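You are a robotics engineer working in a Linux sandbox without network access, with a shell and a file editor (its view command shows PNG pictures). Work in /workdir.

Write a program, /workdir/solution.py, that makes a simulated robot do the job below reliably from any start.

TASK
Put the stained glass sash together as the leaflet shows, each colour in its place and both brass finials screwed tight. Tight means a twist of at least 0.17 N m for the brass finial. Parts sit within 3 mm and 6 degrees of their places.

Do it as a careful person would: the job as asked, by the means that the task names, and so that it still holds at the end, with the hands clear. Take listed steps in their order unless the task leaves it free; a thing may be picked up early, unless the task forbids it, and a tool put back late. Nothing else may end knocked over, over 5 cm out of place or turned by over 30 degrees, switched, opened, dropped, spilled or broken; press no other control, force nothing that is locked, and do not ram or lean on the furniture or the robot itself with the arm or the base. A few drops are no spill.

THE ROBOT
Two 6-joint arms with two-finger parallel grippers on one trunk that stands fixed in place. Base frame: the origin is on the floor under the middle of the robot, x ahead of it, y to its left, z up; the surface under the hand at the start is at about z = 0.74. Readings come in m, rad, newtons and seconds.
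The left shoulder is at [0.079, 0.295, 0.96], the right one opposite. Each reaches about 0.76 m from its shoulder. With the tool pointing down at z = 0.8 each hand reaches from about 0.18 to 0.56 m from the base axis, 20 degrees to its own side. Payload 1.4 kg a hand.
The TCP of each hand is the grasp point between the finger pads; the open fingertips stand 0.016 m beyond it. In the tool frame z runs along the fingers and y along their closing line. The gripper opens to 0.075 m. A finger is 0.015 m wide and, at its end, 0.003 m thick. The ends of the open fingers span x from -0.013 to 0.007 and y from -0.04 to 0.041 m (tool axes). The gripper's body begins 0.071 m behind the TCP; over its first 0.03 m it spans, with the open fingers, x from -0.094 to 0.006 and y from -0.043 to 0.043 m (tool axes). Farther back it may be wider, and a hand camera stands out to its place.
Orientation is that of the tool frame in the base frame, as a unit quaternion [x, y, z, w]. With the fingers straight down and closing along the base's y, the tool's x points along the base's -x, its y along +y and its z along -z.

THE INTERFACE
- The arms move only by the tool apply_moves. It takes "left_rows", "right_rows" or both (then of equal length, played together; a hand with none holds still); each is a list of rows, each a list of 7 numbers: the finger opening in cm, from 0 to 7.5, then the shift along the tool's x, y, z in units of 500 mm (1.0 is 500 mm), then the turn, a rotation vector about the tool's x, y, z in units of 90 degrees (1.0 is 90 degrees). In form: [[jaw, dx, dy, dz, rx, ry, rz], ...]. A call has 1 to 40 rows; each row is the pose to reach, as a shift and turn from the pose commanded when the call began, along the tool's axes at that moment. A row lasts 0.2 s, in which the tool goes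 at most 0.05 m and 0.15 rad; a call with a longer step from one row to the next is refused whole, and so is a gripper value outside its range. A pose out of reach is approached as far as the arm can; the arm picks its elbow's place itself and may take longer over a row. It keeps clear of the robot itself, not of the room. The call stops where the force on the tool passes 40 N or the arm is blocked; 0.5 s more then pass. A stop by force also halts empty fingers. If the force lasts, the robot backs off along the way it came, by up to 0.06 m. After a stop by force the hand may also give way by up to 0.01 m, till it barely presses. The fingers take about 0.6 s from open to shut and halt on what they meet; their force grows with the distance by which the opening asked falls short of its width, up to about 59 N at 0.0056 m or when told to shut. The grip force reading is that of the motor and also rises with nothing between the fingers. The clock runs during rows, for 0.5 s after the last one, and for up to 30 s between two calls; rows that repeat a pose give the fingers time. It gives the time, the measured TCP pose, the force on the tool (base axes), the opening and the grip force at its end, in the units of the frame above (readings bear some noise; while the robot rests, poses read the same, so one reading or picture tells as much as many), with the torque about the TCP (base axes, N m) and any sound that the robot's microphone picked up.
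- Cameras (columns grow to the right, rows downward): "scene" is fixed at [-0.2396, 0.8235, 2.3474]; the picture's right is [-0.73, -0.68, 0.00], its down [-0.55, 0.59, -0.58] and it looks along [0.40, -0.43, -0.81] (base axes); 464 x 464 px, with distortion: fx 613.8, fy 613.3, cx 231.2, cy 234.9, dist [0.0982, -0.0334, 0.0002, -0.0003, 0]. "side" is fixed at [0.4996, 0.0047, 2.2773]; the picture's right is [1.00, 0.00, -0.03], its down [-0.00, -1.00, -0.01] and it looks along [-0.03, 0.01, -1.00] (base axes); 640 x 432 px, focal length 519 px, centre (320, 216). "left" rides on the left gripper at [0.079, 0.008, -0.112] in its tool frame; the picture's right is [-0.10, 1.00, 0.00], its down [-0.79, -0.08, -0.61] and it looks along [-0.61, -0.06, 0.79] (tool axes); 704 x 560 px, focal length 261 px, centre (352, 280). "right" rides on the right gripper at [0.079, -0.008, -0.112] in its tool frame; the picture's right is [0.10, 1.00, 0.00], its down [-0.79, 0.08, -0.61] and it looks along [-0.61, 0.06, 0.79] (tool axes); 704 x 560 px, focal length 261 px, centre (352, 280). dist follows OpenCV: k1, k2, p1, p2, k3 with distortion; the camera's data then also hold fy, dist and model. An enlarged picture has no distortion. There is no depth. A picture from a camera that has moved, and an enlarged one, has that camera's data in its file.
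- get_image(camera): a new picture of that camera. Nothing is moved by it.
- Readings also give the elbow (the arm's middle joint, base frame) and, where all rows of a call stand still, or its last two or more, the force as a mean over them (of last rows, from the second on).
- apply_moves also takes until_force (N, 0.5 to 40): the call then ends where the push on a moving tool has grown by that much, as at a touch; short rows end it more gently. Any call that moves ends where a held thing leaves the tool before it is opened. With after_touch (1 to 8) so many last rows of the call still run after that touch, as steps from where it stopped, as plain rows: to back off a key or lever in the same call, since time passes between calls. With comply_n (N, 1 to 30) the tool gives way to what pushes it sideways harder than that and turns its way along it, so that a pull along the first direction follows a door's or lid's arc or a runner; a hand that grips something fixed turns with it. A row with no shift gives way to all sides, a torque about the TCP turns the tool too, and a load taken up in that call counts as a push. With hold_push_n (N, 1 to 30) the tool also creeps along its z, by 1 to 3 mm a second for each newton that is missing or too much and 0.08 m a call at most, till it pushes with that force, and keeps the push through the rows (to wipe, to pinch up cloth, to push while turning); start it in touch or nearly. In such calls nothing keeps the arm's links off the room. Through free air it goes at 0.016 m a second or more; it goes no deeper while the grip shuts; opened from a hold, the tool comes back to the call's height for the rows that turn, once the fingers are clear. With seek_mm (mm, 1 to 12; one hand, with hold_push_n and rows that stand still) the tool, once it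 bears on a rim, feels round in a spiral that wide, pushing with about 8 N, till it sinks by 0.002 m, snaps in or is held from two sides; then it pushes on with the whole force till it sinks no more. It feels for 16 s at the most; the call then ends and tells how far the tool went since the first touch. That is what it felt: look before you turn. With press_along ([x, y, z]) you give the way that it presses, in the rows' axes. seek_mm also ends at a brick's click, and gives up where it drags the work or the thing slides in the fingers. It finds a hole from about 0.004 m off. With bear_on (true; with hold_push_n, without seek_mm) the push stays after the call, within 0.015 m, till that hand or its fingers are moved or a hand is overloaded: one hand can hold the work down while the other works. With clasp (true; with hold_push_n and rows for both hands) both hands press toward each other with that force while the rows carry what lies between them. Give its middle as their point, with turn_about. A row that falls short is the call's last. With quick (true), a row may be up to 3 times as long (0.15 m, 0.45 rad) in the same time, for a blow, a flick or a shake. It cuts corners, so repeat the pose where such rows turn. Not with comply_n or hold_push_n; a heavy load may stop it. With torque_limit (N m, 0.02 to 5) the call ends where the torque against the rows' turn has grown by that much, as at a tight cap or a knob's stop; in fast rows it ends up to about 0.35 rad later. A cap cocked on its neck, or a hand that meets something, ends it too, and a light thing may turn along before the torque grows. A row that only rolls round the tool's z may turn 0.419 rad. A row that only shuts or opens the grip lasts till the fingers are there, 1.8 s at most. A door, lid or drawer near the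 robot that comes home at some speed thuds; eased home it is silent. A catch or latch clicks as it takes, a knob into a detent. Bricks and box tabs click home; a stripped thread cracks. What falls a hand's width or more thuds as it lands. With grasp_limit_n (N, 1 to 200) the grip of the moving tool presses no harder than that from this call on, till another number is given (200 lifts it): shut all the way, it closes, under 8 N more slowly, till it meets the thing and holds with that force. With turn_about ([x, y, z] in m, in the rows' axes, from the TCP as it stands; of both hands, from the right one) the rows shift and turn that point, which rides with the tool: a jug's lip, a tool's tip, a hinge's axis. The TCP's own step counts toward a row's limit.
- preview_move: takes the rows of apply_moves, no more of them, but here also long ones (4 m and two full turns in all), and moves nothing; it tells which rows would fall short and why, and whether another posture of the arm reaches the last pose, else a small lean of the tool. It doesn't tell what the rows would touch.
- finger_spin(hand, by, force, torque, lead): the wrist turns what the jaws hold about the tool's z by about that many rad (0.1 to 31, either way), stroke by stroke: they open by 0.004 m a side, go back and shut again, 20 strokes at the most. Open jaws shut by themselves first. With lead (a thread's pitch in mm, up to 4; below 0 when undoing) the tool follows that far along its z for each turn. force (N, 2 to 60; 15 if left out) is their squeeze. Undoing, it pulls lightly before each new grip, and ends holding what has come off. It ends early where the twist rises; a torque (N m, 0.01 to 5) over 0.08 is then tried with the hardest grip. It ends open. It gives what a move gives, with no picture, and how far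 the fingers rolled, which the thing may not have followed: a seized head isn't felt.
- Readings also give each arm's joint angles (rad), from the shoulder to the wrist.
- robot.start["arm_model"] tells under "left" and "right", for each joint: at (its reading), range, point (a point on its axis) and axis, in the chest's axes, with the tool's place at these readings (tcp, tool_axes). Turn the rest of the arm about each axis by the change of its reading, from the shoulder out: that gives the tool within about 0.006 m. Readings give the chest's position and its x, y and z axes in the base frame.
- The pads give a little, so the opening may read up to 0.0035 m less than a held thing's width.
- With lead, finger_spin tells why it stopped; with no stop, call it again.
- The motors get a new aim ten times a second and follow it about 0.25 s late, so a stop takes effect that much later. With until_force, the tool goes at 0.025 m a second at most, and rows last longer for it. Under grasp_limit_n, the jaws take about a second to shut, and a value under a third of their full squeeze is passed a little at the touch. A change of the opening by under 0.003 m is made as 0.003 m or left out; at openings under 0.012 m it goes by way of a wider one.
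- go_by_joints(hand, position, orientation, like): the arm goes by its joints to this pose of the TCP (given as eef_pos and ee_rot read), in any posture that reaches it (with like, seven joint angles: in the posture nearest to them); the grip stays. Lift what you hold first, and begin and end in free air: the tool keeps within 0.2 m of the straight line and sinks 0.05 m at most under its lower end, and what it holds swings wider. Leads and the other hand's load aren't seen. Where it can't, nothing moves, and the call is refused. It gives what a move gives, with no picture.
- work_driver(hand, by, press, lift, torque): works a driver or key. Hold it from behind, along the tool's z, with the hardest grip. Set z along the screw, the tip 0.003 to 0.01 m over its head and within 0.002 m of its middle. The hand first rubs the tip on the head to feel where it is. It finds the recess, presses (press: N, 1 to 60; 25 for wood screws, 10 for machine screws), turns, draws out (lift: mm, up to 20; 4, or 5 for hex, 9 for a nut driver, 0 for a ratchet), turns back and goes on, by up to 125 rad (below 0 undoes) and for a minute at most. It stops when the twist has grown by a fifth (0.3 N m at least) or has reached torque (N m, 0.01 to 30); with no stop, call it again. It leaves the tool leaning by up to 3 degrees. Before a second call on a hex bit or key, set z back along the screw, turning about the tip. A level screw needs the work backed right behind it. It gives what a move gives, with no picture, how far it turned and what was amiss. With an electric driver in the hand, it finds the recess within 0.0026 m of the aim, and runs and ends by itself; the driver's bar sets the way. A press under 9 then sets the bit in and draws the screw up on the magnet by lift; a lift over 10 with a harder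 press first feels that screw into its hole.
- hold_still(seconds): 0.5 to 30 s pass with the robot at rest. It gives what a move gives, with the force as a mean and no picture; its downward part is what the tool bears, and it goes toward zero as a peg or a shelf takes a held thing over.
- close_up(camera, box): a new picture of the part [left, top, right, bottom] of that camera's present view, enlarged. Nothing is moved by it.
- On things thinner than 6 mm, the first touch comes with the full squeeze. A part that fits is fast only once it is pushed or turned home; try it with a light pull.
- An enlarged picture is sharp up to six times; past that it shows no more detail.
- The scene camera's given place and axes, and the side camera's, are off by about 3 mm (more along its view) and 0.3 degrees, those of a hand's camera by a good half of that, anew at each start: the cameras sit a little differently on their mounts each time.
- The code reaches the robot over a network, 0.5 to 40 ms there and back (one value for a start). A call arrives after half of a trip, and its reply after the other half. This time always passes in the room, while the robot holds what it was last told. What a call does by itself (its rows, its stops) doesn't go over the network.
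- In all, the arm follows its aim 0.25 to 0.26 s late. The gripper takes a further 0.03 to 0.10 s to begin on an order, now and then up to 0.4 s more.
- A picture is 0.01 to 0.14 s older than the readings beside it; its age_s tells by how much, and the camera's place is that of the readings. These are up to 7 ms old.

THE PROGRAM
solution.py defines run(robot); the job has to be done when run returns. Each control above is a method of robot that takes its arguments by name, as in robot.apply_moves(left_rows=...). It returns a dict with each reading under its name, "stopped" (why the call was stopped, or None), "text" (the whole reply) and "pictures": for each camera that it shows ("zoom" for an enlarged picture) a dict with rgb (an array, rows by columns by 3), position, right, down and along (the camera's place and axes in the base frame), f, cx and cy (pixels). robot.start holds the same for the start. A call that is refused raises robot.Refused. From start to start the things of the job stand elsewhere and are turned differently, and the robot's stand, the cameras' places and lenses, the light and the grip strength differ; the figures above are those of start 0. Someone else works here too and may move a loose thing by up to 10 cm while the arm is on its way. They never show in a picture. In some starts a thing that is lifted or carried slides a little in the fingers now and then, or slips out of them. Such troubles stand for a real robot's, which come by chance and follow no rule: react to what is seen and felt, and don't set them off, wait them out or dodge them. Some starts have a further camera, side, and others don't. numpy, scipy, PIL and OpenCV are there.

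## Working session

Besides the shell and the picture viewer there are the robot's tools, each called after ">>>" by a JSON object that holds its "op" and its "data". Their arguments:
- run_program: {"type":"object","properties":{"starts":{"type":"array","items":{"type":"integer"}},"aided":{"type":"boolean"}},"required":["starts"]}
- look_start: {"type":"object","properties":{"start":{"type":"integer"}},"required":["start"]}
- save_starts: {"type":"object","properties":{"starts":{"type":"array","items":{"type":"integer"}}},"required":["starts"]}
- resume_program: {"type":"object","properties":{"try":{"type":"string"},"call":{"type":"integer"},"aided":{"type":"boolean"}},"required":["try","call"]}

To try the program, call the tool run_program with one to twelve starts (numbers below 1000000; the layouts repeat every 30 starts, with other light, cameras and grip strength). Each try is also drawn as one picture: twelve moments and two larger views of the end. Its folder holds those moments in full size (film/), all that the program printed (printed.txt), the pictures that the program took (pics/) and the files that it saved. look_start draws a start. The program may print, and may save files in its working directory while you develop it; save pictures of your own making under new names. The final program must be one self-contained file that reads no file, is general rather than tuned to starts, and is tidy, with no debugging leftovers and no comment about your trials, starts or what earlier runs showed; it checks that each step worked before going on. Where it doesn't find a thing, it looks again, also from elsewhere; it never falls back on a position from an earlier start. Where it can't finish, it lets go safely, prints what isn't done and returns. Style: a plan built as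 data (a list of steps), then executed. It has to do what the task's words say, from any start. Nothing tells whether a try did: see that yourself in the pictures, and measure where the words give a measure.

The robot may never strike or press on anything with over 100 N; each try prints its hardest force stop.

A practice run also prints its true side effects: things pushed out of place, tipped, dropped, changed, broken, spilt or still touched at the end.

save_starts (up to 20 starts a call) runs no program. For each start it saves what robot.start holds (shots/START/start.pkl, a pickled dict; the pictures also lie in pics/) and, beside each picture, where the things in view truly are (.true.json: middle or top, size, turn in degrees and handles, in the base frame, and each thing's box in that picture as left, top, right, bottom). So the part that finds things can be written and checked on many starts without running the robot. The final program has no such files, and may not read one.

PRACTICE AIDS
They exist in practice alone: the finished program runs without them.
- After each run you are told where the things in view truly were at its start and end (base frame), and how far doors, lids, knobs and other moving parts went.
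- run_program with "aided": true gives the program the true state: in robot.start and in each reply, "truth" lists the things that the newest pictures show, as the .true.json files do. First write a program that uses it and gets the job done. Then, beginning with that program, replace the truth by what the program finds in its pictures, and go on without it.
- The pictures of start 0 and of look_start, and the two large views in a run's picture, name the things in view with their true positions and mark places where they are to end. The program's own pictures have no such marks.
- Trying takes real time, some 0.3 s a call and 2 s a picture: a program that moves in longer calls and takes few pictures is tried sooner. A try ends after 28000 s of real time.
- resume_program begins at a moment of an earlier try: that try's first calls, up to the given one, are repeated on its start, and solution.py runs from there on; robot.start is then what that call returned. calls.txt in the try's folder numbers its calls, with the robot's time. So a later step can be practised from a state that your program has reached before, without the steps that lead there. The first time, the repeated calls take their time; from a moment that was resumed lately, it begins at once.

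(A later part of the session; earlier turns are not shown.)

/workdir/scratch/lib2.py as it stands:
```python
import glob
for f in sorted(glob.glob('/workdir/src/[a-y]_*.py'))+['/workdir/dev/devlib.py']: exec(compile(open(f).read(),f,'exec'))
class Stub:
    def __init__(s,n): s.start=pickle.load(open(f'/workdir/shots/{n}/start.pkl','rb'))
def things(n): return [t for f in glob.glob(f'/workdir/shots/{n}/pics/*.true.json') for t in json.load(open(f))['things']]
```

```bash
cd /workdir; sed -n 251,470p src/i_plan.py
```

```text
        room = np.min([gaps(points, 0.02, without(world, body)) + 0.02 for world in worlds], axis=0)
        reach = np.min([np.abs(np.linalg.norm(goals[:, :2, 3] - arm_base(hand)[:2], axis=1) - 0.37) for hand in SIDE], axis=0)
        costs = 4 * reach - 20 * room + np.abs(goals[:, 1, 3]) + self.random.uniform(0, 0.4, len(goals))
        usable = np.flatnonzero((room > 0.022) & (self.scene.inside_table(points).min(axis=1) > 0.03))
        return goals[usable[np.argsort(costs[usable])]]

    def errand(self, step, part, now, later, reserved):
        """A move, to be made now, that brings a part nearer to being fitted when the table looks as it will later."""
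        def fitted_from(goal):
            way = self.fitting(step, part, {**later, part: goal})
            return way.cost if way else np.inf

        def taken_from(goal):
            return min(self.taking_costs(arm, part, grasps, {**now, part: goal}, square_costs, 2).min() for arm in fitters)

        grasps = GRASPS[part.kind]
        square_costs = np.where(grasps.rough, np.inf, grasps.costs)
        fitters = [arm for arm in self.scene.arms if np.isfinite(self.seat_costs(arm, step, later[self.frame])).any()]
        for worlds, worth in (([now, {**later, **reserved}], fitted_from), ([now], taken_from)):
            for rest in ways_to_lay(part.kind, now[part]):
                goals = self.free_places(part, rest, worlds)
                near = [np.linalg.norm(goals[:, :2, 3] - arm_base(arm.hand)[:2], axis=1) < 0.53 for arm in fitters]
                move = self.carrying(part, now, goals[np.any(near, axis=0)], lambda goal: worth(at_rest(part.kind, goal)), enough=3)
                if move:
                    return move
        return None

    def shelving(self, step, part, standing):
        """The best way to stand a fallen part in a free slot from which it can be fitted, or first turned; or None."""
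        (grasps, stances), ways = ways_to_raise(part, standing[part]), []
        slots = [(holder, slot) for holder in self.scene.all(SHELVES[part.kind]) for _, slot in CONTENTS[holder.kind]
                 if gaps(apply(standing[holder] @ slot, [[0, 0, 0.03]])[None], 0, without(standing, part))[0] > 0]
        for arm in self.scene.arms:
            costs = self.taking_costs(arm, part, grasps, standing, grasps.costs, 60)
            for (holder, slot), stance in itertools.product(slots, stances) if np.isfinite(costs).any() else []:
                after = {**standing, part: standing[holder] @ slot @ stance}
                total = self.reach_costs(arm, after[part], grasps, after, 0.04, costs, 1)
                if np.isfinite(total).any():
                    ways.append((Carry(part, arm, chosen(grasps, total.argmin()), slot @ stance, total.min(), holder), after))
        return next((way for way, after in sorted(ways, key=lambda pair: pair[0].cost)
                     if self.fitting(step, part, after) or on_its_side(part, after[part]) and self.shelving(step, part, after)), None)

    def raising(self, step, part, now):
        """A move for a pane or an upright that has fallen: it is stood in a slot, or first laid where that can be done."""
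        def shelved_from(goal):
            way = self.shelving(step, part, {**now, part: goal})
            return way.cost if way else np.inf

        goals = self.free_places(part, rest_of(part.kind, now[part]), [now])
        return self.shelving(step, part, now) or self.carrying(part, now, goals, shelved_from, ways_to_raise(part, goals[0])[0])

    def dragging(self, part, now):
        """A way to drag a part that no hand can take to where one can."""
        def taken_from(T):
            return min(self.taking_costs(arm, part, grasps, {**now, part: T}, grasps.costs, 2).min() for arm in self.scene.arms)

        grasps = ways_to_raise(part, now[part])[0] if part.kind in SHELVES else GRASPS[part.kind]
        if part.kind == "finial" or np.isfinite(taken_from(now[part])):
            return None
        goals = self.handy(part, shift(grid(*[np.arange(-0.075, 0.08, 0.015)] * 2, [0])) @ now[part], [now])
        return self.carrying(part, now, goals, lambda goal: taken_from(at_rest(part.kind, goal)),
                             presses(part.kind, rest_of(part.kind, now[part])), enough=3)

    def station(self, rack, jobs, standing):
        """The nearest place for a rack from which its panes can be fitted with ease, or else the first few of them."""
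        nearer, aside, yaw = grid(np.arange(0, 0.22, 0.01), np.arange(-0.09, 0.091, 0.015), (-0.25, 0, 0.25)).T
        order = np.argsort(np.hypot(nearer, 1.3 * aside) + 0.1 * np.abs(yaw))
        goals = (shift(np.column_stack([-nearer, aside, 0 * yaw])) @ standing[rack] @ turn(Z, yaw))[order]
        points, start, others = apply(goals, rack.shape.skin[::4]), apply(standing[rack], rack.shape.skin[::4]), without(standing, rack)
        on_the_way = np.min([gaps(start + share * (points - start), 0, others) for share in (0.25, 0.5, 0.75)], axis=0)
        goals = goals[(gaps(points, 0, others) > 0.015) & (on_the_way > 0.012) & (self.scene.inside_table(points).min(axis=1) > 0.02)]
        easy = []
        for step, pane in jobs:
            able = {arm: np.isfinite(self.seat_costs(arm, step, standing[self.frame])).any(axis=0) for arm in self.scene.arms}
            easy.append(np.any([(posture_costs(arm.solve(goals[:, None] @ pane.relative() @ GRASPS[pane.kind].poses[k][::1 + k.sum() // 20]))
                                 < 0.1).any(axis=1) for arm, k in able.items()], axis=0))
        for count in range(len(jobs), 0, -1):
            for goal in goals[np.all(easy[:count], axis=0)][:60:2]:
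                if all(self.fitting(step, pane, moved(standing, rack, goal)) for step, pane in jobs[:count]):
                    return goal
        return None

    def sliding(self, rack, standing, goals):
        """A way to slide a rack to one of the goals; where its cleats are out of reach, to draw it nearer by the top of a pane."""
        hooks, T = GRASPS["hooked pane"], standing[rack]
        hooks = chosen(hooks, gaps(apply(T, hooks.points)[:, None], 0, standing) < 0)
        nearer = T @ shift(np.outer((0.07, 0.055, 0.04), -np.sign(T[0, 1]) * Y))
        nearer = nearer[gaps(apply(nearer, rack.shape.skin), 0, without(standing, rack)) > 0.01]
        far = goals[0, 0, 3] < T[0, 3] - 0.04
        return self.carrying(rack, standing, goals) or far and self.carrying(rack, standing, nearer, grasps=hooks)

    def jobs(self, steps, standing):
        """Gives each step its part: of a kind, the farther left a part stands, the farther left its seat."""
        parts = {}
        for kind in {step.kind for step in steps}:
            loose = sorted((body for body in self.scene.all(kind) if body.carrier is not self.frame), key=lambda b: standing[b][1, 3])
            parts.update(zip(sorted((step for step in steps if step.kind == kind), key=lambda step: step.x), loose))
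        return [(step, parts[step]) for step in steps]

    def heavy_move(self, body, goal, now):
        """A way to bring a rack or the frame to its goal, or part of the way where no one grasp will do."""
        def clear(goals):
            return goals[gaps(apply(goals, body.shape.skin), 0, without(now, body)) > 8 * MM]

        if not len(clear(goal[None])):
            return None
        if body is not self.frame:
            return self.sliding(body, now, goal[None])
        goals = goal @ twists_of("frame")[:1 + (len(riders(now, body)) == 1)]
        way = min(map(as_twist, inverse(now[body]) @ goals), key=lambda twist: abs(twist[5]))
        stages = now[body] @ [as_pose(way * np.repeat(shares, 3)) for shares in grid((0.7, 0.5, 0.3), (0.5, 0, 1))]
        return self.carrying(body, now, goals, enough=2) or np.linalg.norm(way[:3]) > 0.15 and self.carrying(body, now, clear(stages))

    def empty_blocks(self, standing):
        return [block for block in self.scene.all("block") if len(riders(standing, block)) == 1]

    def targets(self, site, jobs, now):
        """Where the frame and the racks have to go, as far as they aren't there, and the room to be kept free for that."""
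        targets, reserved, bare = {}, {}, without(now, *[part for _, part in jobs if not part.carrier])
        if not np.allclose(site, now[self.frame]):
            targets[self.frame] = reserved[Placed(self.frame.shape, (self.frame, None))] = site
            way = self.heavy_move(self.frame, site, bare)
            if way and (slides(self.frame, way.grasp) or not arrives(way, site)):
                reserved.update(swept(self.frame, now[self.frame], way.goal))
        bare = moved(bare, self.frame, site)
        for rack in self.scene.all("rack"):
            panes = [(step, pane) for step, pane in jobs if pane.carrier is rack and not on_its_side(pane, now[pane])]
            if all(self.fitting(step, pane, without(bare, *self.scene.all("block"))) for step, pane in panes):
                continue
            goal = self.station(rack, panes, bare)
            if self.empty_blocks(now) and (goal is None or not self.heavy_move(rack, goal, bare)):
                goal = self.station(rack, panes, without(bare, *self.empty_blocks(now)))
            if goal is not None:
                targets[rack] = goal
                reserved.update(swept(rack, now[rack], goal))
        return targets, reserved

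    def next_move(self, site, jobs, now, targets, reserved, given_up):
        """The light things are moved first, while the middle of the table is free. One that can't be taken is given up
        till its neighbours have made room, and dragged if that doesn't help."""
        later = now
        for body, goal in targets.items():
            later = moved(later, body, goal)
        for block in self.empty_blocks(now):
            if is_near(block, now, reserved, 0.012):
                return self.carrying(block, now, self.free_places(block, np.eye(4), [now, {**later, **reserved}]))
        for step, part in jobs:
            loose = part not in given_up and (not part.carrier or on_its_side(part, now[part]))
            if loose and (is_near(part, now, reserved, 0.014) or not self.fitting(step, part, later)):
                move = self.raising(step, part, now) if part.kind in SHELVES else self.errand(step, part, now, later, reserved)
                if not move:
                    given_up.add(part)
                    reserved.update(elbow_room(part, now[part]))
                return move or self.next_move(site, jobs, now, targets, reserved, given_up) or self.dragging(part, now)
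            later = {**later, part: site @ seat_of(step)}
        return next(filter(None, (self.heavy_move(body, goal, now) for body, goal in reversed(targets.items()))), None)

    def preparation(self, site, jobs, now):
        """The moves that make room and bring the parts in reach and the frame to the site, and the table after them."""
        (targets, reserved), moves, given_up = self.targets(site, jobs, now), [], set()
        while len(moves) < 16 and (move := self.next_move(site, jobs, now, targets, reserved, given_up)):
            moves.append(move)
            goal = now[move.holder] @ move.goal if move.holder else at_rest(move.body.kind, move.goal)
            now = moved(now, move.body, site if arrives(move, site) and move.body is self.frame else goal)
            if move.body is self.frame and not arrives(move, site):
                targets, reserved = self.targets(site, jobs, now)
            elif move.body.kind != "rack" or not move.grasp.rough:
                targets.pop(move.body, None)
                reserved = {key: T for key, T in reserved.items() if key.name[0] is not move.body}
            given_up = {part for _, part in jobs if sum(other.body is part for other in moves) > 2}
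        return moves, now

    def rehearse(self, site, jobs, now):
        """The moves to be made now for a site, and how many steps stay in doubt even if more is moved when their turn comes."""
        (moves, now), doubtful = self.preparation(site, jobs, now), 0
        if not np.allclose(site, now[self.frame]):
            return moves, len(jobs)
        for number, (step, part) in enumerate(jobs):
            if not self.fitting(step, part, now):
                now = self.preparation(site, jobs[number:], now)[1] if number else now
                doubtful += 0.01 if self.fitting(step, part, now) else 1
            now = {**now, part: site @ seat_of(step)}
        return moves, doubtful

    def sites(self, standing):
        """Places for the frame, the most promising first."""
        x, y, yaw = grid(np.arange(0.33, 0.455, 0.01), np.arange(-0.1, 0.101, 0.0125), np.arange(70, 111, 10) * DEG).T
        sites = shift(np.column_stack([x, y, 0 * x + TABLE_Z])) @ turn(Z, yaw)
        points = apply(sites, self.frame.shape.skin[self.frame.shape.skin[:, 2] < 0.01][::2])
        costs = 12 * np.abs(x - 0.37) + 6 * np.abs(y) + 1.5 * np.abs(yaw - np.pi / 2)
        costs[self.scene.inside_table(points).min(axis=1) < 0.02] = np.inf
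        for body, T in without(standing, self.frame).items():
            if body.carrier is None:
                room = gaps(points, 0.02, {body: T}) + 0.02
                costs += np.where(room < 0.012, np.inf, 30 * (0.05 - room)) if body.kind in FIXTURES else 0.4 * (room < 0.012) + 0.3 * (room < 0.035)
        tried = np.zeros((0, 3))
        for k in np.argsort(costs)[:np.isfinite(costs).sum()]:
            if np.all(np.linalg.norm((tried - [x[k], y[k], yaw[k]]) * [1, 1, 0.12], axis=1) > 0.024):
                tried = np.vstack([tried, [x[k], y[k], yaw[k]]])
                yield sites[k]

    def serves(self, site, steps):
        """Whether the seats of these steps are in reach with the frame at that site, and the finials can be turned there."""
        arms = self.scene.arms
        return (all(any(len(stroke_angles(arm, site @ seat_of(step))) > 15 for arm in arms) for step in STEPS[-2:])
                and all(any(np.isfinite(self.seat_costs(arm, step, site)).any() for arm in arms) for step in steps))

    def best_preparation(self, steps, earlier_site):
        """A site for the frame, and the moves that make things ready for these steps there. The frame stays if it can."""
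        now, plans, errors = self.scene.poses(), [], shift([[0, 0, 0], [0.005, 0.005, 0], [0.005, -0.005, 0]])
        sites = itertools.chain((site for site in (now[self.frame], earlier_site) if self.serves(site, steps)),
                                (site for site in self.sites(now) if all(self.serves(T, steps) for T in errors @ site)))
        for site in itertools.islice(sites, 8):
            moves, doubtful = self.rehearse(site, self.jobs(steps, now), now)
            plans.append((doubtful, site, moves))
            if doubtful < 1:
                break
        if not plans:
            raise Trouble("there is no room for the frame")
        return min(plans, key=lambda plan: plan[0])[1:]
```

```bash
cd /workdir; cat src/k_work.py
```

```text
# ---------------------------------------------------------------------------------------------------------------------
# Handling: taking a part, setting it down, setting it into a seat, and screwing a finial down.

PECKS = np.array([[0, 0], [0, 0], [0.7, 0], [-0.7, 0], [0, 0.6], [0, -0.6], [1.4, 0], [-1.4, 0]]) * MM
EMPTY, STROKE_OPENING, DRAG_PRESS = 1.2 * MM, 36 * MM, 5
Stroke = namedtuple("Stroke", "grip pace torque")
RUNNING_STROKE, FIRM_STROKE, PITCH = Stroke(25, 0.04, 0.22), Stroke(45, 0.008, 0.24), 1 * MM


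def is_tight(strokes):
    """Judges by the firm strokes, newest first, each as the height before it and whether it reached the torque. A tight finial
    is down and has stopped the hand twice, or has sunk no more while the firm fingers slid round it."""
    heights, stops = zip(*strokes) if strokes else ((), ())
    return (sum(stops[:2]) == 2 or len(heights) > 4 and heights[4] - heights[0] < 0.2 * MM) and heights[0] < 2.5 * MM


def squared(body, local, grasp):
    """The pose that a body takes in the hand when the fingers press it square and into their middle."""
    across = local[1, :3]
    if body.kind == "finial" and abs(across[2]) < 0.8:
        across = unit(across * [1, 1, 0])
    else:
        across = np.sign(across) * (np.abs(across) == np.abs(across).max())
    point, axis = apply(local, [grasp.points])[0], np.cross(local[:3, :3] @ across, Y)
    return shift(point * [1, 0, 1]) @ turn(unit(axis), np.arcsin(np.linalg.norm(axis))) @ shift(-point) @ local


def backed_off(tool, length):
    return shift(length * way_out(tool)) @ tool


class Fitting:
    """A part on its way to a goal in a holder. Its seat is the middle of its underside there, in the holder's axes."""

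    def __init__(self, step, arm, part, holder, goal):
        box = apply(goal, part.shape.box)
        self.step, self.arm, self.part, self.holder, self.goal = step, arm, part, holder, goal
        self.socket, self.length = shift([*box[:, :2].mean(axis=0), box[:, 2].min()]), np.ptp(box[:, 0]) / 2
        self.twist, self.lever = inverse(self.socket) @ goal, max(0.03, self.length)
        self.entry, self.inside = step.entry * MM, step.inside * MM

    def seat(self, height=0.0):
        return self.holder.pose() @ self.socket @ shift(height * Z)

    def tool(self, height, aside=(0, 0)):
        return self.seat(height) @ shift([*aside, 0]) @ self.twist @ inverse(self.part.relative())

    def foot(self):
        return (self.part.relative() @ inverse(self.twist))[:3, 3]

    def height(self):
        return (inverse(self.seat()) @ self.part.pose() @ inverse(self.twist))[2, 3]

    def slant(self):
        return np.arccos(min(1, (inverse(self.seat()) @ self.part.pose() @ inverse(self.twist))[2, 2]))

    def release(self):
        """The height down to which the hand can follow the part."""
        grasp, fall = self.twist @ inverse(self.part.relative()), self.step.fall * MM
        return fall and min(lowest_heights(self.step, grasp[None], self.arm.width + 3 * MM)[0], fall)

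    def spots(self):
        """The places to look at closely, each as the corners of a box."""
        boxes = [span(0.02, x * MM) for x in (-STUD_X, STUD_X)] if self.step.kind == "head rail" else [span(2 * self.length)]
        return [apply(self.seat(self.entry), grid(xs, span(0.02), (-0.005, 0.02))) for xs in boxes]


class Worker(Surveyor):
    def __init__(self, robot):
        super().__init__(robot)
        self.frame = self.groups[0][0]
        self.planner, self.origins, self.whereabouts = Planner(self.scene, self.frame), {}, {}

    def settle(self, arm, target, point=FINGERTIP, within=0.7 * MM, yaw_weight=0.04):
        """Steers till a point of the tool is over its place."""
        for _ in range(4):
            miss, twist = arm.miss(target, point), as_twist(target @ inverse(arm.pose()))[3:]
            if np.linalg.norm(miss * [1, 1, 0.25]) < within and np.linalg.norm(twist * [0.04, 0.04, yaw_weight]) < within:
                break
            arm.steer(target, point, yaw_weight)

    def take(self, way):
        """Closes a hand on a body, looking at it on the way."""
        arm, body, grasp = way.arm, way.body, way.grasp
        if min(hand_gaps(arm, arm.q[None], opening, self.scene.poses())[0] for opening in (0, grasp.openings)) < 8 * MM:
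            self.travel(arm, REST)
        arm.jaw = arm.width = grasp.openings
        self.travel(arm, arm.solve(backed_off(body.pose() @ grasp.poses, 0.045), margin=0.7))
        for length in (0.016, 0):
            expected = inverse(arm.pose()) @ body.pose() @ grasp.poses
            spot = apply(body.pose(), grasp.points + grid(*[span(min(0.12, 2 * body.shape.radius))] * 3))
            self.locate([body], [arm], [spot], hidden=not length)
            surprise = as_twist(inverse(arm.pose() @ expected) @ body.pose() @ grasp.poses)
            if np.linalg.norm(surprise * np.repeat([1, 0.05], 3)) > 8 * MM + length / 2:
                raise Trouble(f"the {body} stands a little elsewhere")
            arm.glide(backed_off(body.pose() @ grasp.poses, length))
        self.settle(arm, body.pose() @ grasp.poses, within=1.2 * MM)
        self.origins.setdefault(body, (body.carrier, body.relative()))
        if body.kind == "rack":
            arm.grip(grasp.widths - 2.5 * MM * (not grasp.rough), 12)
        else:
            arm.grip(0)
        if not -3 * MM < arm.width - grasp.widths < 3 * MM + 8 * MM * grasp.rough or arm.width < EMPTY < grasp.widths:
            arm.grip(grasp.openings)
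            raise Lost(body)
        self.whereabouts[body] = [(body.carrier, body.relative())]
        local = inverse(arm.pose()) @ body.pose()
        body.put(arm, local if slides(body, grasp) else squared(body, local, grasp), doubt(0.3, 0.3))
        unsettle(body, 4 if grasp.rough else 1.5)
        if not grasp.widths:
            arm.burden = [(5, LINKS[5] + FINGERTIP, -DRAG_PRESS / 9.81)]
        elif not slides(body, grasp):
            arm.burden = [(5, LINKS[5] + apply(body.relative(), [body.shape.centre])[0], MASSES[body.kind.split()[-1]])]

    def extract(self, arm, body):
        """Lifts a held part straight up till it is free, or as far as the arm can."""
        lifts = shift(np.arange(0.01, 0.17, 0.005)[:, None] * Z)
        lifts = lifts[:1 + np.sum(~np.isnan(arm.solve(lifts[1:] @ arm.pose(), margin=0.3)).any(axis=1))]
        free = gaps(apply(lifts @ body.pose(), body.shape.skin), 0, self.scene.poses([body])) > 8 * MM
        arm.trace((lifts @ arm.pose())[:np.r_[free, True].argmax() + 1], 0.008, learn=False)

    def let_go(self, arm, opening):
        arm.burden = []
        arm.follow([arm.q], 0.01, learn=False)
        arm.grip(opening)

    def set_down(self, arm, tool, opening):
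        """Lowers what a hand holds onto the table, lets go, and looks where it has come to rest."""
        body, tool = self.scene.held(arm), shift(-1.5 * MM * Z) @ tool
        arm.glide(tool, 0.006, learn=False)
        arm.steer(tool, FINGERTIP, learn=False)
        T = at_rest(body.kind, body.pose())
        self.let_go(arm, opening)
        body.put(None, T)
        body.jog(2, 2)
        self.whereabouts.pop(body)
        self.withdraw(arm, way_out(arm.pose()))
        self.locate([body], [arm], leeway=1)

    def carry(self, way):
        """Takes a body and sets it down on the table."""
        arm, body, grasp = way.arm, way.body, way.grasp
        level = stays_level(body, grasp)
        path = self.planner.level_path(arm, body, grasp, self.scene.poses(), way.goal) if level else way.goal[None]
        if path is None:
            raise Trouble(f"there is no free way for the {body}")
        load = apply(inverse(grasp.poses), load_points(self.scene, body))
        if arm_gaps(arm, arm.solve(path @ grasp.poses, margin=0), arm.other.balls(), load).min() < ARMS_APART + 0.08:
            self.travel(arm.other, REST)
        self.take(way)
        tool = way.goal @ (grasp.poses if level or grasp.rough else inverse(body.relative()))
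        if level:
            arm.glide(path[0] @ grasp.poses, 0.006, learn=False)
            arm.trace(path @ grasp.poses, 0.008, learn=False)
        else:
            self.extract(arm, body)
            self.travel(arm, arm.solve(shift(0.02 * Z) @ tool, margin=0.5))
            if not grasp.rough:
                self.locate([body], [arm])
                tool = way.goal @ inverse(body.relative())
        self.set_down(arm, tool, grasp.openings)

    def align(self, fitting, eyes, height):
        """Brings the part over its entry, by eye."""
        arm = fitting.arm
        for _ in range(3):
            self.settle(arm, fitting.tool(height), fitting.foot(), 0.6 * MM, fitting.lever)
            foreseen = fitting.tool(height)
            self.locate([fitting.part, fitting.holder], eyes, fitting.spots(), leeway=0.5)
            if np.linalg.norm(apply(inverse(foreseen) @ fitting.tool(height), [fitting.foot()]) - fitting.foot()) < 1.2 * MM:
                break

    def is_square(self, fitting, eyes):
        """Looks whether the part has stayed upright; one that rests on a rim with one end turns in the fingers instead."""
        with contextlib.suppress(Lost):
            self.locate([fitting.part, fitting.holder], eyes, fitting.spots(), leeway=1)
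        return fitting.slant() < 4 * DEG

    def enter(self, fitting, eyes, start, aside, pushes):
        """Lowers the part in short steps till it is inside; where it sticks, pushes and wiggles it. Tells whether it got in."""
        arm, foot, stalls = fitting.arm, fitting.foot(), 0
        self.settle(arm, fitting.tool(start, aside), foot, 0.4 * MM, fitting.lever)
        while fitting.height() > fitting.inside:
            before = fitting.height()
            caught = before < fitting.entry - 2 * MM
            if stalls < 2:
                arm.steer(fitting.tool(before - (3.5 + 2 * stalls) * MM, aside), foot, fitting.lever, learn=False)
            elif (stalls < 4 and pushes or stalls < 6 and caught) and (stalls > 2 or self.is_square(fitting, eyes)):
                arm.press(-min(3 * stalls - 2, 7) * Z + caught * (-1) ** stalls * min(stalls, 4) * fitting.seat()[:3, 0], foot)
            else:
                return False
            stalls = 0 if before - fitting.height() > (1 if stalls < 2 else 2.5) * MM else stalls + 1
        return self.is_square(fitting, eyes)

    def lower(self, fitting):
        """Lowers the part as far as the hand can follow it. Tells whether it got deep enough to be let go."""
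        arm, end = fitting.arm, fitting.release()
        for _ in range(6):
            before = fitting.height()
            if before < end + 1.5 * MM:
                break
            arm.glide(fitting.tool(max(end, before - 0.04)), 0.007, learn=False)
            if before - fitting.height() < 1 * MM:
                arm.press(-6 * Z, fitting.foot())
                if before - fitting.height() < 2 * MM:
                    break
        return fitting.height() < max(end + 4 * MM, 0.7 * fitting.entry)

    def insert(self, fitting):
        """Brings a held part to its seat, watched by the other hand's camera, and lets it go in there."""
        arm, part, holder = fitting.arm, fitting.part, fitting.holder
        self.travel(arm, arm.solve(fitting.tool(fitting.entry + 0.022), margin=0.5))
        busy = arm.solve(np.array([fitting.tool(fitting.entry), fitting.tool(fitting.release())]), margin=0)
        eyes = [arm] + self.watch(arm.other, np.vstack(fitting.spots()), busy, arm.pose()[:3, 1])
        self.locate([part, holder], eyes, [corners(part, holder)])
        self.align(fitting, eyes, fitting.entry + (15 if fitting.step.fall or fitting.entry > 0.06 else 7) * MM)
        self.whereabouts[part].insert(0, (holder, fitting.goal))
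        start = fitting.entry + 3 * MM
        for attempt, aside in enumerate(PECKS):
            if self.enter(fitting, eyes, start, aside, attempt > 1) and self.lower(fitting):
                break
            start = min(fitting.entry, fitting.height() + fitting.length * fitting.slant() + 2 * MM) + 3 * MM
            arm.glide(fitting.tool(start + 2 * MM), 0.005, learn=False)
            self.locate([part, holder], eyes, fitting.spots(), leeway=1)
        else:
            raise Trouble(f"the {part} doesn't go in")
        self.let_go(arm, arm.width + 13 * MM)
        part.put(*self.whereabouts.pop(part)[0], doubt([0.5, 0.5, 3], 0.7))
        self.withdraw(arm, Z)
        self.locate([part], [arm] + self.watch(arm.other, corners(part), along=arm.pose()[:3, 1]), leeway=1.5)

    def transfer(self, way, step):
        """Takes a part and sets it into a holder."""
        self.take(way)
        self.extract(way.arm, way.body)
        self.insert(Fitting(step, way.arm, way.body, way.holder, way.goal))

    def twist(self, arm, tools, grip, pace, torque):
        """Grips a finial, turns it through these poses and lets go. Tells whether the torque was reached on the way."""
        self.settle(arm, tools[0], within=1 * MM)
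        arm.grip(0, grip)
        if abs(arm.width - 24 * MM) > 3 * MM:
            raise Trouble("the fingers didn't close on the finial")
        try:
            arm.trace(shift(-1 * MM * Z) @ tools[1:], pace, learn=False, torque_limit=torque)
        except Stopped:
            pass
        reason = arm.reply["stopped"] or ""
        arm.grip(STROKE_OPENING)
        return "torque grew" in reason

    def screw(self, step, finial):
        """Runs a finial down its stud in strokes; just over the head rail, goes on with slow, firm ones till it is tight."""
        arm, angles = max(((arm, stroke_angles(arm, self.frame.pose() @ seat_of(step))) for arm in self.arms), key=lambda pair: len(pair[1]))
        if len(angles) < 10:
            raise Trouble("no hand reaches the finial")
        fitting = Fitting(step, arm, finial, self.frame, seat_of(step, -THREAD * MM))
        turns = turn(Z, angles) @ FINIAL_GRASP
        arm.jaw = arm.width = STROKE_OPENING
        self.travel(arm, arm.solve(fitting.seat(0.035) @ turns[0], margin=0.5))
        eyes = [arm] + self.watch(arm.other, fitting.spots()[0], arm.solve(fitting.seat() @ turns[::6], margin=0), arm.pose()[:3, 0])
        self.locate([finial, self.frame], eyes, fitting.spots(), leeway=1.5)
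        arm.glide(fitting.seat(fitting.height()) @ turns[0])
        stopped, firm_strokes = False, []
        for _ in range(1200 // len(angles)):
            height = fitting.height()
            free_run = np.sum(angles[0] - angles < 2 * np.pi * (height - 0.5 * MM) / PITCH)
            firm = stopped or free_run < 10
            tools = fitting.seat(height) @ turns[:12 if firm else free_run]
            stopped = self.twist(arm, tools, *(FIRM_STROKE if firm else RUNNING_STROKE))
            firm_strokes = [(height, stopped), *firm_strokes] if firm else []
            if is_tight(firm_strokes):
                return self.withdraw(arm, Z)
            reached = np.argmax(np.trace(inverse(arm.pose()) @ tools, axis1=1, axis2=2))
            arm.trace(tools[reached::-1], 0.09, quick=True)
            finial.loosen(doubt([0, 0, 1], 0))
            self.locate([finial, self.frame], eyes, fitting.spots(), leeway=1)
        raise Trouble("the finial doesn't get tight")
```

```bash
cd /workdir; cat src/l_main.py; cat dev/trace.py dev/full.py dev/drop.py
```

```text
# ---------------------------------------------------------------------------------------------------------------------
# The job: its tasks, what is done when one of them fails, and the plan.

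Task = namedtuple("Task", "words action arguments")
ATTEMPTS = 12


class Builder(Worker):
    def __init__(self, robot):
        super().__init__(robot)
        self.site, self.seated = np.eye(4), {}

    def open_steps(self):
        return [step for step in STEPS if step not in self.seated or self.seated[step].carrier is not self.frame]

    def prepare(self):
        """Brings the frame to where the hands reach its seats, and the parts to where they can be taken. Where a rough grasp
        leaves a thing isn't known beforehand, so the rest is then planned anew."""
        for _ in range(8):
            self.site, moves = self.planner.best_preparation(self.open_steps(), self.site)
            for move in moves:
                if move.holder:
                    self.transfer(move, SHELVING)
                else:
                    self.carry(move)
                if move.grasp.rough:
                    break
            else:
                return

    def fetch(self, step):
        """The way to take a step's part and set it in; where there is none, things are moved first."""
        for gap in LEAST_GAPS:
            standing, self.planner.least_gap = self.scene.poses(), gap
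            parts = [part for other, part in self.planner.jobs(self.open_steps(), standing) if other.kind == step.kind]
            way = next(filter(None, (self.planner.fitting(step, part, standing) for part in parts)), None)
            if way:
                return way
            self.prepare()
        raise Trouble(f"no hand can bring a {step.kind} to its seat")

    def sits(self, step):
        T = inverse(seat_of(step)) @ self.seated[step].relative()
        return np.linalg.norm(T[:2, 3]) < 2.5 * MM and T[2, 3] < 2.5 * MM and T[2, 2] > np.cos(5 * DEG)

    def install(self, step):
        """Sets a part into the frame and sees that it sits there. One that was left stuck is drawn out and set in again."""
        if step in self.open_steps():
            way = self.fetch(step)
            self.seated[step] = way.body
        else:
            part = self.seated[step]
            self.locate([part], self.watch_any(part), leeway=1.5)
            way = not self.sits(step) and self.planner.fitting(step, part, self.scene.poses())
        if way:
            self.transfer(way, step)
        if not self.sits(step):
            raise Trouble(f"the {step.kind} doesn't sit in its place")

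    def tighten(self, step):
        self.screw(step, self.seated[step])

    def put_back(self, body):
        """Brings a rack or the block back to where it stood, in stages if need be."""
        home = self.origins[body][1]
        x, y, yaw = grid(*[np.arange(-0.03, 0.031, 0.006)] * 2, (0, -0.2, 0.2)).T
        order = np.argsort(np.hypot(x, y) + 0.03 * np.abs(yaw))
        goals = (home @ shift(np.column_stack([x, y, 0 * x])) @ turn(Z, yaw))[order[np.hypot(x, y)[order] < 0.031]]
        for gap in LEAST_GAPS:
            away, standing, self.planner.least_gap = as_twist(inverse(home) @ body.pose()), self.scene.poses(), gap
            if np.linalg.norm(away[:3]) < 0.04 and abs(away[5]) < 24 * DEG:
                return
            way = self.planner.carrying(body, standing, goals) or self.planner.carrying(body, standing, between(home, body.pose(), 8)[:5])
            if way:
                self.carry(way)
        raise Trouble(f"the {body} isn't back in its place")

    def tidy(self):
        for body in self.scene.all("rack") + self.scene.all("block"):
            if body in self.origins:
                self.put_back(body)
        for arm in self.arms:
            self.travel(arm, REST)

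    def watch_any(self, body):
        """Brings the cameras of the free hands to where they see a body."""
        return [eye for arm in self.arms if not self.scene.held(arm) for eye in self.watch(arm, corners(body))]

    def put_away(self, arm, body):
        """Gets rid of what a hand holds: back into its holder, or onto the table."""
        holder, local = self.whereabouts[body][-1]
        if body.kind in LEVEL_LOADS:
            return self.set_down(arm, at_rest(body.kind, body.pose()) @ inverse(body.relative()), arm.width + 16 * MM)
        self.extract(arm, body)
        if holder:
            try:
                return self.insert(Fitting(SHELVING, arm, body, holder, local))
            except Lost:
                self.extract(arm, body)
        places = self.planner.free_places(body, rest_of(body.kind, local) if not holder else np.eye(4), [self.scene.poses()])
        tools = np.vstack([local[None][:not holder], places[:300]]) @ inverse(body.relative())
        q = arm.solve(shift([[[0, 0, 0]], [[0, 0, 0.02]]]) @ tools, margin=0.5)
        for k in np.flatnonzero(~np.isnan(q).any(axis=(0, 2))):
            if hand_gaps(arm, q[:, k], arm.width + 16 * MM, self.scene.poses([body]), 3 * MM).min() > 0:
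                self.travel(arm, q[1, k])
                return self.set_down(arm, tools[k], arm.width + 16 * MM)
        raise Trouble(f"there is no place to put the {body}")

    def refind(self, body, places):
        """Looks for a body in the places where it may be, and failing that all over the table."""
        for carrier, local in places:
            body.put(carrier, local, doubt(1, 1) * bool(carrier))
            eyes = self.watch_any(body)
            try:
                if eyes:
                    return self.locate([body], eyes, leeway=1.5, needed=PROVEN / SEEN_WELL)
            except Lost:
                pass
        self.lose(body)

    def recover(self, trouble):
        """Empties and frees the hands, and finds again what has been moved or dropped."""
        lost = {}
        if isinstance(trouble, Lost) and not isinstance(trouble.body.carrier, Arm):
            lost = {body: [(body.carrier, body.relative())] for body in (trouble.body.carrier, trouble.body) if body}
        for arm in self.arms:
            body = self.scene.held(arm)
            if body:
                if body.kind != "rack":
                    arm.grip(0)
                if arm.width > EMPTY:
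                    self.put_away(arm, body)
                    continue
                arm.burden, lost[body] = [], self.whereabouts.pop(body)
                body.put(*lost[body][-1], doubt(1, 1))
            if hand_gaps(arm, arm.q[None], 0, self.scene.poses())[0] < 0.012:
                arm.grip(max(arm.jaw, arm.width + 10 * MM * (arm.jaw == 0)))
                self.withdraw(arm, way_out(arm.pose()))
        for body, places in lost.items():
            if body in self.scene.bodies:
                self.refind(body, places)
        self.look_round(0, True)

    def achieve(self, task):
        """Tries a task, and again after each failure has been dealt with. Tells whether it got done."""
        trouble = None
        for attempt in range(ATTEMPTS):
            try:
                if trouble:
                    self.recover(trouble)
                self.planner.variety = min(0.4 * attempt, 1.5)
                task.action(self, *task.arguments)
                return True
            except (Trouble, ValueError, IndexError) as failure:
                trouble = failure
                print(f"Couldn't {task.words} yet: {trouble}.")
        return False

    def give_up(self):
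        """Lets go of what is still held and clears the hands, as far as that can be done safely."""
        self.missing = []
        self.achieve(Task("empty the hands", Builder.recover, [None]))
        self.achieve(PLAN[-1])


PLAN = [
    Task("find the parts", Builder.survey, []),
    Task("bring the frame and the parts in reach", Builder.prepare, []),
    *[Task(f"set in the {step.kind} at {step.x} mm", Builder.install, [step]) for step in STEPS if step.kind != "finial"],
    *[Task(f"{words} the finial at {step.x} mm", action, [step]) for step in STEPS if step.kind == "finial"
      for words, action in (("put on", Builder.install), ("tighten", Builder.tighten))],
    Task("put the racks back and clear the hands", Builder.tidy, []),
]


def run(robot):
    builder = Builder(robot)
    for number, task in enumerate(PLAN):
        if not builder.achieve(task):
            builder.give_up()
            print("Not done:", "; ".join(task.words for task in PLAN[number:]))
            return
    print("The sash is put together and both finials are tight.")
import io,traceback,functools
LOG=open('log.txt','w') if 'Stub' not in globals() else sys.stdout
SAVE_OVERLAYS=False
class Counted:
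    def __init__(s,robot,n=0): s.__dict__.update(robot=robot,n=n,start=robot.start,Refused=robot.Refused,t=0,last=None)
    def __getattr__(s,name):
        f=getattr(s.robot,name)
        def call(**k):
            s.n+=1; w=time.time(); r=f(**k); s.t=r.get('t',s.t); s.last=r; a=STATS.setdefault(name,[0,0,0]); a[0]+=1; a[1]+=round(time.time()-w,2); a[2]+=len(k.get('left_rows') or k.get('right_rows') or [])
            txt=r.get('text','')
            extra=[l for l in txt.split('\n') if not l.startswith(('t:','left_','right_','chest ')) and l.strip() and 'joints allow' not in l] if name not in ('get_image','close_up') else []
            if extra: log('   !',name,' | '.join(extra)[:400])
            return r
        return call
STATS={}; ROBOT=[None]; T0=time.time()
def log(*a): print('[%d %.0fs w%.0f]'%(ROBOT[0].n,ROBOT[0].t,time.time()-T0),*a,file=LOG,flush=True)
class Pk(pickle.Pickler):
    def persistent_id(s,o):
        if o is ROBOT[0]: return 'robot'
        if isinstance(o,np.ndarray) and o.dtype==np.uint8 and o.ndim==3: return ('png',cv2.imencode('.jpg',o,[cv2.IMWRITE_JPEG_QUALITY,97])[1].tobytes())
        if isinstance(o,Shape): return 'shape:'+next(k for k,v in SHAPES.items() if v is o)
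        if isinstance(o,type) and globals().get(o.__name__) is o: return 'class:'+o.__name__
class Upk(pickle.Unpickler):
    def persistent_load(s,p): return cv2.imdecode(np.frombuffer(p[1],np.uint8),1) if p[0]=='png' else ROBOT[0] if p=='robot' else SHAPES[p[6:]] if p[:6]=='shape:' else globals()[p[6:]]
def dump(obj,name):
    try: Pk(open(name,'wb')).dump(obj)
    except Exception as e: log('dump failed',repr(e))
def load(name):
    o=Upk(open(name,'rb')).load()
    if hasattr(o,'planner'): o.planner.least_gap=LEAST_GAPS[0]; o.planner.falls={}; o.planner.seats={}
    return o
def wrap(cls,name):
    def deco(f):
        old=getattr(cls,name); setattr(cls,name,lambda s,*a,**k: f(old,s,*a,**k)); return f
    return deco
FITS=[]; _fit=fit
def fit(scene,views,bodies,**k):
    r=_fit(scene,views,bodies,**k); FITS.append((views,r)); return r
def in_seat(fitting): return tw(inverse(fitting.seat())@fitting.part.pose()@inverse(fitting.twist))
@wrap(Hands,'locate')
def _(old,s,bodies,arms,*a,**k):
    FITS.clear(); before=[b.pose() for b in bodies]; rel=[b.relative() for b in bodies]; ok=False
    saved=s.scene.save()
    try: r=old(s,bodies,arms,*a,**k); ok=True; return r
    finally:
        log('  look' if ok else '  LOST',''.join(a.hand[0] for a in arms),'; '.join('%s %s d%s'%(b,'/'.join('%.2f'%r.get(b,-1) for _,r in FITS),tw(inverse(T)@b.relative()).round(1)) for b,T in zip(bodies,rel)))
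        if FITS and (SAVE_OVERLAYS or not ok):
            for i,v in enumerate(FITS[0][0]): overlay(s.scene,v,'o%04d_%d.jpg'%(ROBOT[0].n,i))
        if FITS and (SAVE_OVERLAYS or not ok): dump((s.scene,saved,bodies,FITS[0][0]),'loc_%04d.pkl'%ROBOT[0].n)
@wrap(Worker,'take')
def _(old,s,way):
    log('take',way.body,way.arm,'grasp',tw(way.grasp.poses).round(0),'rough' if way.grasp.rough else '','at',way.body.centre().round(3)*100); old(s,way); log('  width %.1f force %.0f'%(way.arm.width*1000,way.arm.reply[way.arm.hand+'_gripper_force']))
@wrap(Worker,'settle')
def _(old,s,arm,target,point=FINGERTIP,*a,**k):
    n=ROBOT[0].n; m=arm.miss(target,point); old(s,arm,target,point,*a,**k); log('  settle',ROBOT[0].n-n,m*1000,'->',arm.miss(target,point)*1000,tw(target@inverse(arm.pose()))[3:])
def traced(name):
    @wrap(Worker,name)
    def _(old,s,fitting,*a,**k):
        saved={n:getattr(Arm,n) for n in ('steer','press','glide')}; tr=[]
        for n,f in saved.items(): setattr(Arm,n,lambda a_,*b,f=f,n=n,**c: (f(a_,*b,**c),tr.append(('' if n=='steer' else n[0].upper())+'(%.1f %.1f %.1f)'%tuple(in_seat(fitting)[:3])))[0])
        r=None
        try: r=old(s,fitting,*a,**k); return r
        finally:
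            for n,f in saved.items(): setattr(Arm,n,f)
            log('  '+name,r,' '.join(tr),in_seat(fitting)[3:].round(1))
traced('enter'); traced('lower')
def wrench(arm): return 'F',np.round(arm.reply[arm.hand+'_wrist_force'],1),'T',np.round(arm.reply[arm.hand+'_wrist_torque'],2)
@wrap(Worker,'twist')
def _(old,s,arm,tools,grip,*a):
    r=old(s,arm,tools,grip,*a); log('  twist',grip,r,'h %.1f'%((tools[0][2,3]-s.frame.pose()[2,3])/MM-183-20),'off',tw(inverse(tools[0])@arm.pose())[[0,1,2,5]].round(1)); return r
@wrap(Surveyor,'prove')
def _(old,s,t,v,T,fallen):
    FITS.clear(); r=old(s,t,v,T,fallen); b=t.group[0]
    if FITS and (r or fallen): log('  prove',b,r,(T[:2,3]*100).round(0),' '.join('/'.join('%.0f'%(100*f[1].get(x,0)) for x in t.group) for f in FITS),*([b.centre()*1000,b.pose()[2,:3]] if r and fallen else []))
    if FITS and fallen: overlay(s.scene,FITS[-1][0][-1],'p%04d.jpg'%ROBOT[0].n)
    FITS.clear(); return r
@wrap(Surveyor,'overview')
def _(old,s,arm):
    r=old(s,arm); log(' overview',arm,'%.2f'%np.median(list(FITS[-1][1].values()) or [0]),[str(g[0]) for g in s.missing]); overlay(s.scene,r[0],'v%04d.jpg'%ROBOT[0].n); FITS.clear(); return r
def xy(T): return '(%.0f,%.0f,%.0f)'%(T[0,3]*100,T[1,3]*100,np.degrees(np.arctan2(T[1,1],T[0,1]))-90)
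def moves_text(moves): return ' '.join(f"{m.body.kind[:3]}{m.arm.hand[0].upper()}{'~'*int(m.grasp.rough)}{'!'*int(m.body.kind=='frame' and m.grasp.widths<.025)}" for m in moves)
@wrap(Planner,'rehearse')
def _(old,s,site,*a):
    t=time.process_time(); r=old(s,site,*a); log('site',xy(site),'bad',r[1],'%.0fs'%(time.process_time()-t),moves_text(r[0])); return r
@wrap(Worker,'carry')
def _(old,s,way): log('CARRY',way.body,'to',xy(way.goal)); old(s,way); log('  down at',xy(way.body.pose()))

RESUME=None; UPTO=99
_print=print; NOTES=[]
def print(*a,**k):
    if k: return _print(*a,**k)
    log('###',*a); e=sys.exc_info()[1]
    if e is not None:
        tb=traceback.extract_tb(e.__traceback__); log('    at',' > '.join(f.name for f in tb if f.name not in('_','<lambda>','achieve')))
        if not isinstance(e,Trouble): log(traceback.format_exc())
        if not isinstance(e,(Trouble,)) or len(NOTES)>=14 or sum(n.split(':',1)[1]==str(e)[:60] for n in NOTES[-2:])==2-('no hand' in str(e)) and 'no hand' in NOTES[-1]+'no hand'*('no hand' not in str(e)): raise KeyboardInterrupt
        NOTES.append('%d:%s'%(ROBOT[0].n,str(e)[:60])); dump(BUILDER[0],'fail_%04d.pkl'%ROBOT[0].n)
BUILDER=[None]
def run(robot):
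    ROBOT[0]=robot=Counted(robot)
    if RESUME: W=load(RESUME); robot.n=int(RESUME[-8:-4])
    else: W=Builder(robot); W.done=0
    BUILDER[0]=W
    try:
        while W.done<min(UPTO,len(PLAN)):
            dump(W,'state_%04d.pkl'%robot.n); log('TASK',W.done,PLAN[W.done].words)
            if not W.achieve(PLAN[W.done]): W.give_up(); break
            W.done+=1
        dump(W,'state_%04d.pkl'%robot.n)
    except (Exception,KeyboardInterrupt) as e: log(traceback.format_exc()); NOTES.append(repr(e.__context__ or e)[:80])
    log('END',W.done,STATS,'cpu',time.process_time()); _print('done',W.done,'of',len(PLAN),'troubles',len(NOTES),NOTES[-1:])
# test only: lets parts fall on their way, to practise the recovery
NODROP={0.2693:10,0.2946:7}
@wrap(Worker,'insert')
def _(old,s,fitting):
    global UPTO
    if not hasattr(s,'todrop'):
        key=s.robot.start['left_eef_pos'][0]; s.rg=np.random.default_rng(int(abs(s.robot.start['pictures']['left']['position'][0])*1e7)+1)
        s.todrop=[STEPS[i] for i in [(s.rg.integers(2),2+s.rg.integers(3)),(2,3+s.rg.integers(2)),(2+s.rg.integers(3),5)][s.rg.integers(3)]]
        UPTO=3+max(STEPS.index(x) for x in s.todrop)
        if key in NODROP: s.todrop=[]; UPTO=NODROP[key]
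    if fitting.step in s.todrop:
        s.todrop.remove(fitting.step); arm=fitting.arm; path=find_path(s.scene,arm,arm.solve(fitting.tool(fitting.entry+.022),margin=.5)); f=s.rg.uniform(.04,.25)
        run=np.cumsum(np.linalg.norm(np.diff(arm.links(np.vstack([arm.q,path]))[:,6,:3,3],axis=0),axis=1))
        arm.follow(path[:1+min(np.sum(run<f),int(.8*len(path)))],TRAVEL_PACE); log('DROP',fitting.part,'after %.2f'%f,fitting.part.centre()*1000); arm.grip(arm.width+.02); raise Stopped('dropped '+fitting.part.kind)
    return old(s,fitting)
```

```bash
cd /workdir; export OMP_NUM_THREADS=1; cat scratch/fs.py; cat scratch/lib3.py | head -40; time python scratch/fs.py 287:211:p:2 280:460:p:2 266:180:u:2 277:160:p:1 277:316:p:2 271:251:p:3 273:292:p:3 263:329:p:3 2>&1 | tail -60
```

```text
# fs.py run:failcall:kind:nviews ... : free search on the saved overviews after a drop
import sys; ARGS=sys.argv[1:]; sys.argv=sys.argv[:1]
exec(open('/workdir/scratch/lib3.py').read())
def pictures(run):
    d='/workdir/runs/'+run; calls=[l.split() for l in open(d+'/calls.txt') if l[0].isdigit()]; calls=[(int(c[0]),c[3]) for c in calls if c[3] in('get_image','close_up')]
    files=sorted([f for f in glob.glob(d+'/pics/*.json') if not os.path.basename(f).startswith('000')],key=lambda f:int(os.path.basename(f).split('_')[0]))
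    assert len(files)==len(calls),(len(files),len(calls)); return [(n,f) for (n,_),f in zip(calls,files)]
def picture(f): p=json.load(open(f)); p['rgb']=cv2.imread(f[:-4]+'png')[...,::-1]; return p
def place(arm,p):
    T=pose(p['position'],Rotation.from_matrix(np.column_stack([p[k] for k in('right','down','along')]))); arm.q=joints_for(arm.hand,T@inverse(arm.camera.local))
def draw(view,shape,poses,size=150):
    px=view.project(apply(poses[0],[shape.centre]))[0][0]; im=np.clip(255*(view.rgb/255)**.8,0,255).astype(np.uint8); M=np.array([[2,0,size-2*px[0]],[0,2,size-2*px[1]]]); im=cv2.warpAffine(im,M,(2*size,2*size))
    for T,c in list(zip(poses,[(0,255,0),(255,0,255),(0,255,255)]))[::-1]:
        q=view.project(apply(T,shape.box))[0]*2+M[:,2]
        for i in range(8):
            for j in (1,2,4):
                if not i&j: cv2.line(im,tuple(np.int32(q[i]*8)),tuple(np.int32(q[i+j]*8)),c,1,cv2.LINE_AA,3)
    return im
if __name__=='__main__':
  ims=[]
  for a in ARGS:
    run,n,kind,k=a.split(':'); run='034_start'+run if '_' not in run else run; W=load('/workdir/runs/%s/fail_%04d.pkl'%(run,int(n))); sc=W.scene
    for arm in sc.arms:
        if sc.held(arm): b=sc.held(arm); b.put(None,np.eye(4)); W.lose(b); arm.burden=[]
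    shape=W.missing[0][0].shape
    ov={int(os.path.basename(f)[1:5]) for f in glob.glob('/workdir/runs/%s/v*.jpg'%run)}
    for call,f in [(c,f) for c,f in pictures(run) if c>int(n) and c in ov][:int(k)]:
        p=picture(f); arm=sc.arms['right' in f]; place(arm,p); arm.other.q=REST; W.picture=lambda cam,*a: View(p,cam); log=lambda *a:0; overlay=lambda *a:0
        view,labels=W.overview(arm)
        if labels is None: continue
        t=time.process_time(); ps=covering_poses(sc,view,labels,shape,np.random.default_rng(0))
        print(run,call,'%.1fs'%(time.process_time()-t),*[(np.round(apply(T,[shape.centre])[0]*1000).astype(int).tolist(),np.round(T[2,:3],2).tolist()) for T in ps[:2]])
        if len(ps): im=draw(view,shape,ps); cv2.putText(im,run[-3:]+':%d'%call,(3,14),0,.5,(255,255,0)); ims.append(im)
  ims+=[ims[0]*0]*(-len(ims)%5); cv2.imwrite('/tmp/m.png',np.vstack([np.hstack(ims[i:i+5]) for i in range(0,len(ims),5)])[...,::-1])
exec(open('/workdir/scratch/lib2.py').read()); os.makedirs('/tmp/mock',exist_ok=True); os.chdir('/tmp/mock')
exec(compile(open('/workdir/dev/trace.py').read(),'trace','exec'))
class Dummy: n=0;t=0
ROBOT[0]=Dummy()
034_start287 218 2.4s ([426, -217, 779], [-0.07, 0.07, 0.99]) ([426, -217, 779], [-0.09, 0.04, 0.99])
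034_start287 222 2.4s ([450, -215, 753], [0.08, 0.99, -0.15]) ([450, -215, 754], [0.1, 0.99, -0.1])
034_start280 466 2.3s ([558, -297, 760], [-0.32, 0.95, -0.05]) ([558, -299, 759], [-0.32, 0.94, -0.08])
034_start280 488 2.4s ([535, -312, 767], [0.35, 0.93, -0.04]) ([534, -311, 767], [0.38, 0.92, -0.06])
034_start266 188 3.3s ([358, 196, 768], [0.01, -0.98, -0.21]) ([362, 195, 759], [0.0, -1.0, -0.1])
034_start266 207 3.2s ([359, 199, 760], [-0.05, -0.99, -0.09]) ([360, 198, 760], [-0.05, -0.99, -0.09])
034_start277 167 2.9s ([371, 153, 756], [-0.07, -0.97, 0.25]) ([370, 153, 756], [-0.04, -0.96, 0.28])
034_start277 323 2.6s ([445, -117, 764], [0.36, -0.92, -0.15]) ([445, -116, 764], [0.41, -0.91, -0.09])
034_start277 325 2.9s ([443, -120, 761], [-0.18, -0.96, -0.2]) ([449, -124, 757], [-0.32, 0.95, -0.08])
034_start271 258 2.4s ([339, 265, 782], [0.06, -0.08, 1.0]) ([340, 264, 782], [0.05, -0.08, 1.0])
034_start271 261 2.5s ([336, 248, 787], [-0.94, 0.14, -0.3]) ([336, 247, 787], [-0.95, 0.14, -0.29])
034_start271 263 2.5s ([340, 266, 788], [-0.13, 0.65, 0.75]) ([340, 264, 787], [-0.1, 0.66, 0.75])
034_start273 299 2.5s ([446, -280, 778], [0.08, 0.74, -0.67]) ([446, -283, 775], [0.01, 0.76, -0.65])
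034_start273 301 2.5s ([429, -221, 761], [-0.2, 0.92, 0.33]) ([428, -221, 762], [-0.19, 0.92, 0.36])
034_start263 336 3.0s ([351, -134, 805], [0.98, 0.2, 0.09]) ([351, -134, 805], [0.98, 0.2, 0.09])
034_start263 338 2.9s ([359, -142, 800], [-0.05, -0.01, 1.0]) ([354, -145, 808], [-0.03, -0.04, 1.0])
034_start263 340 2.8s ([349, -134, 806], [0.98, 0.18, 0.09]) ([350, -135, 806], [0.98, 0.18, 0.07])
real	0m56.657s
user	0m52.401s
sys	0m4.138s
```

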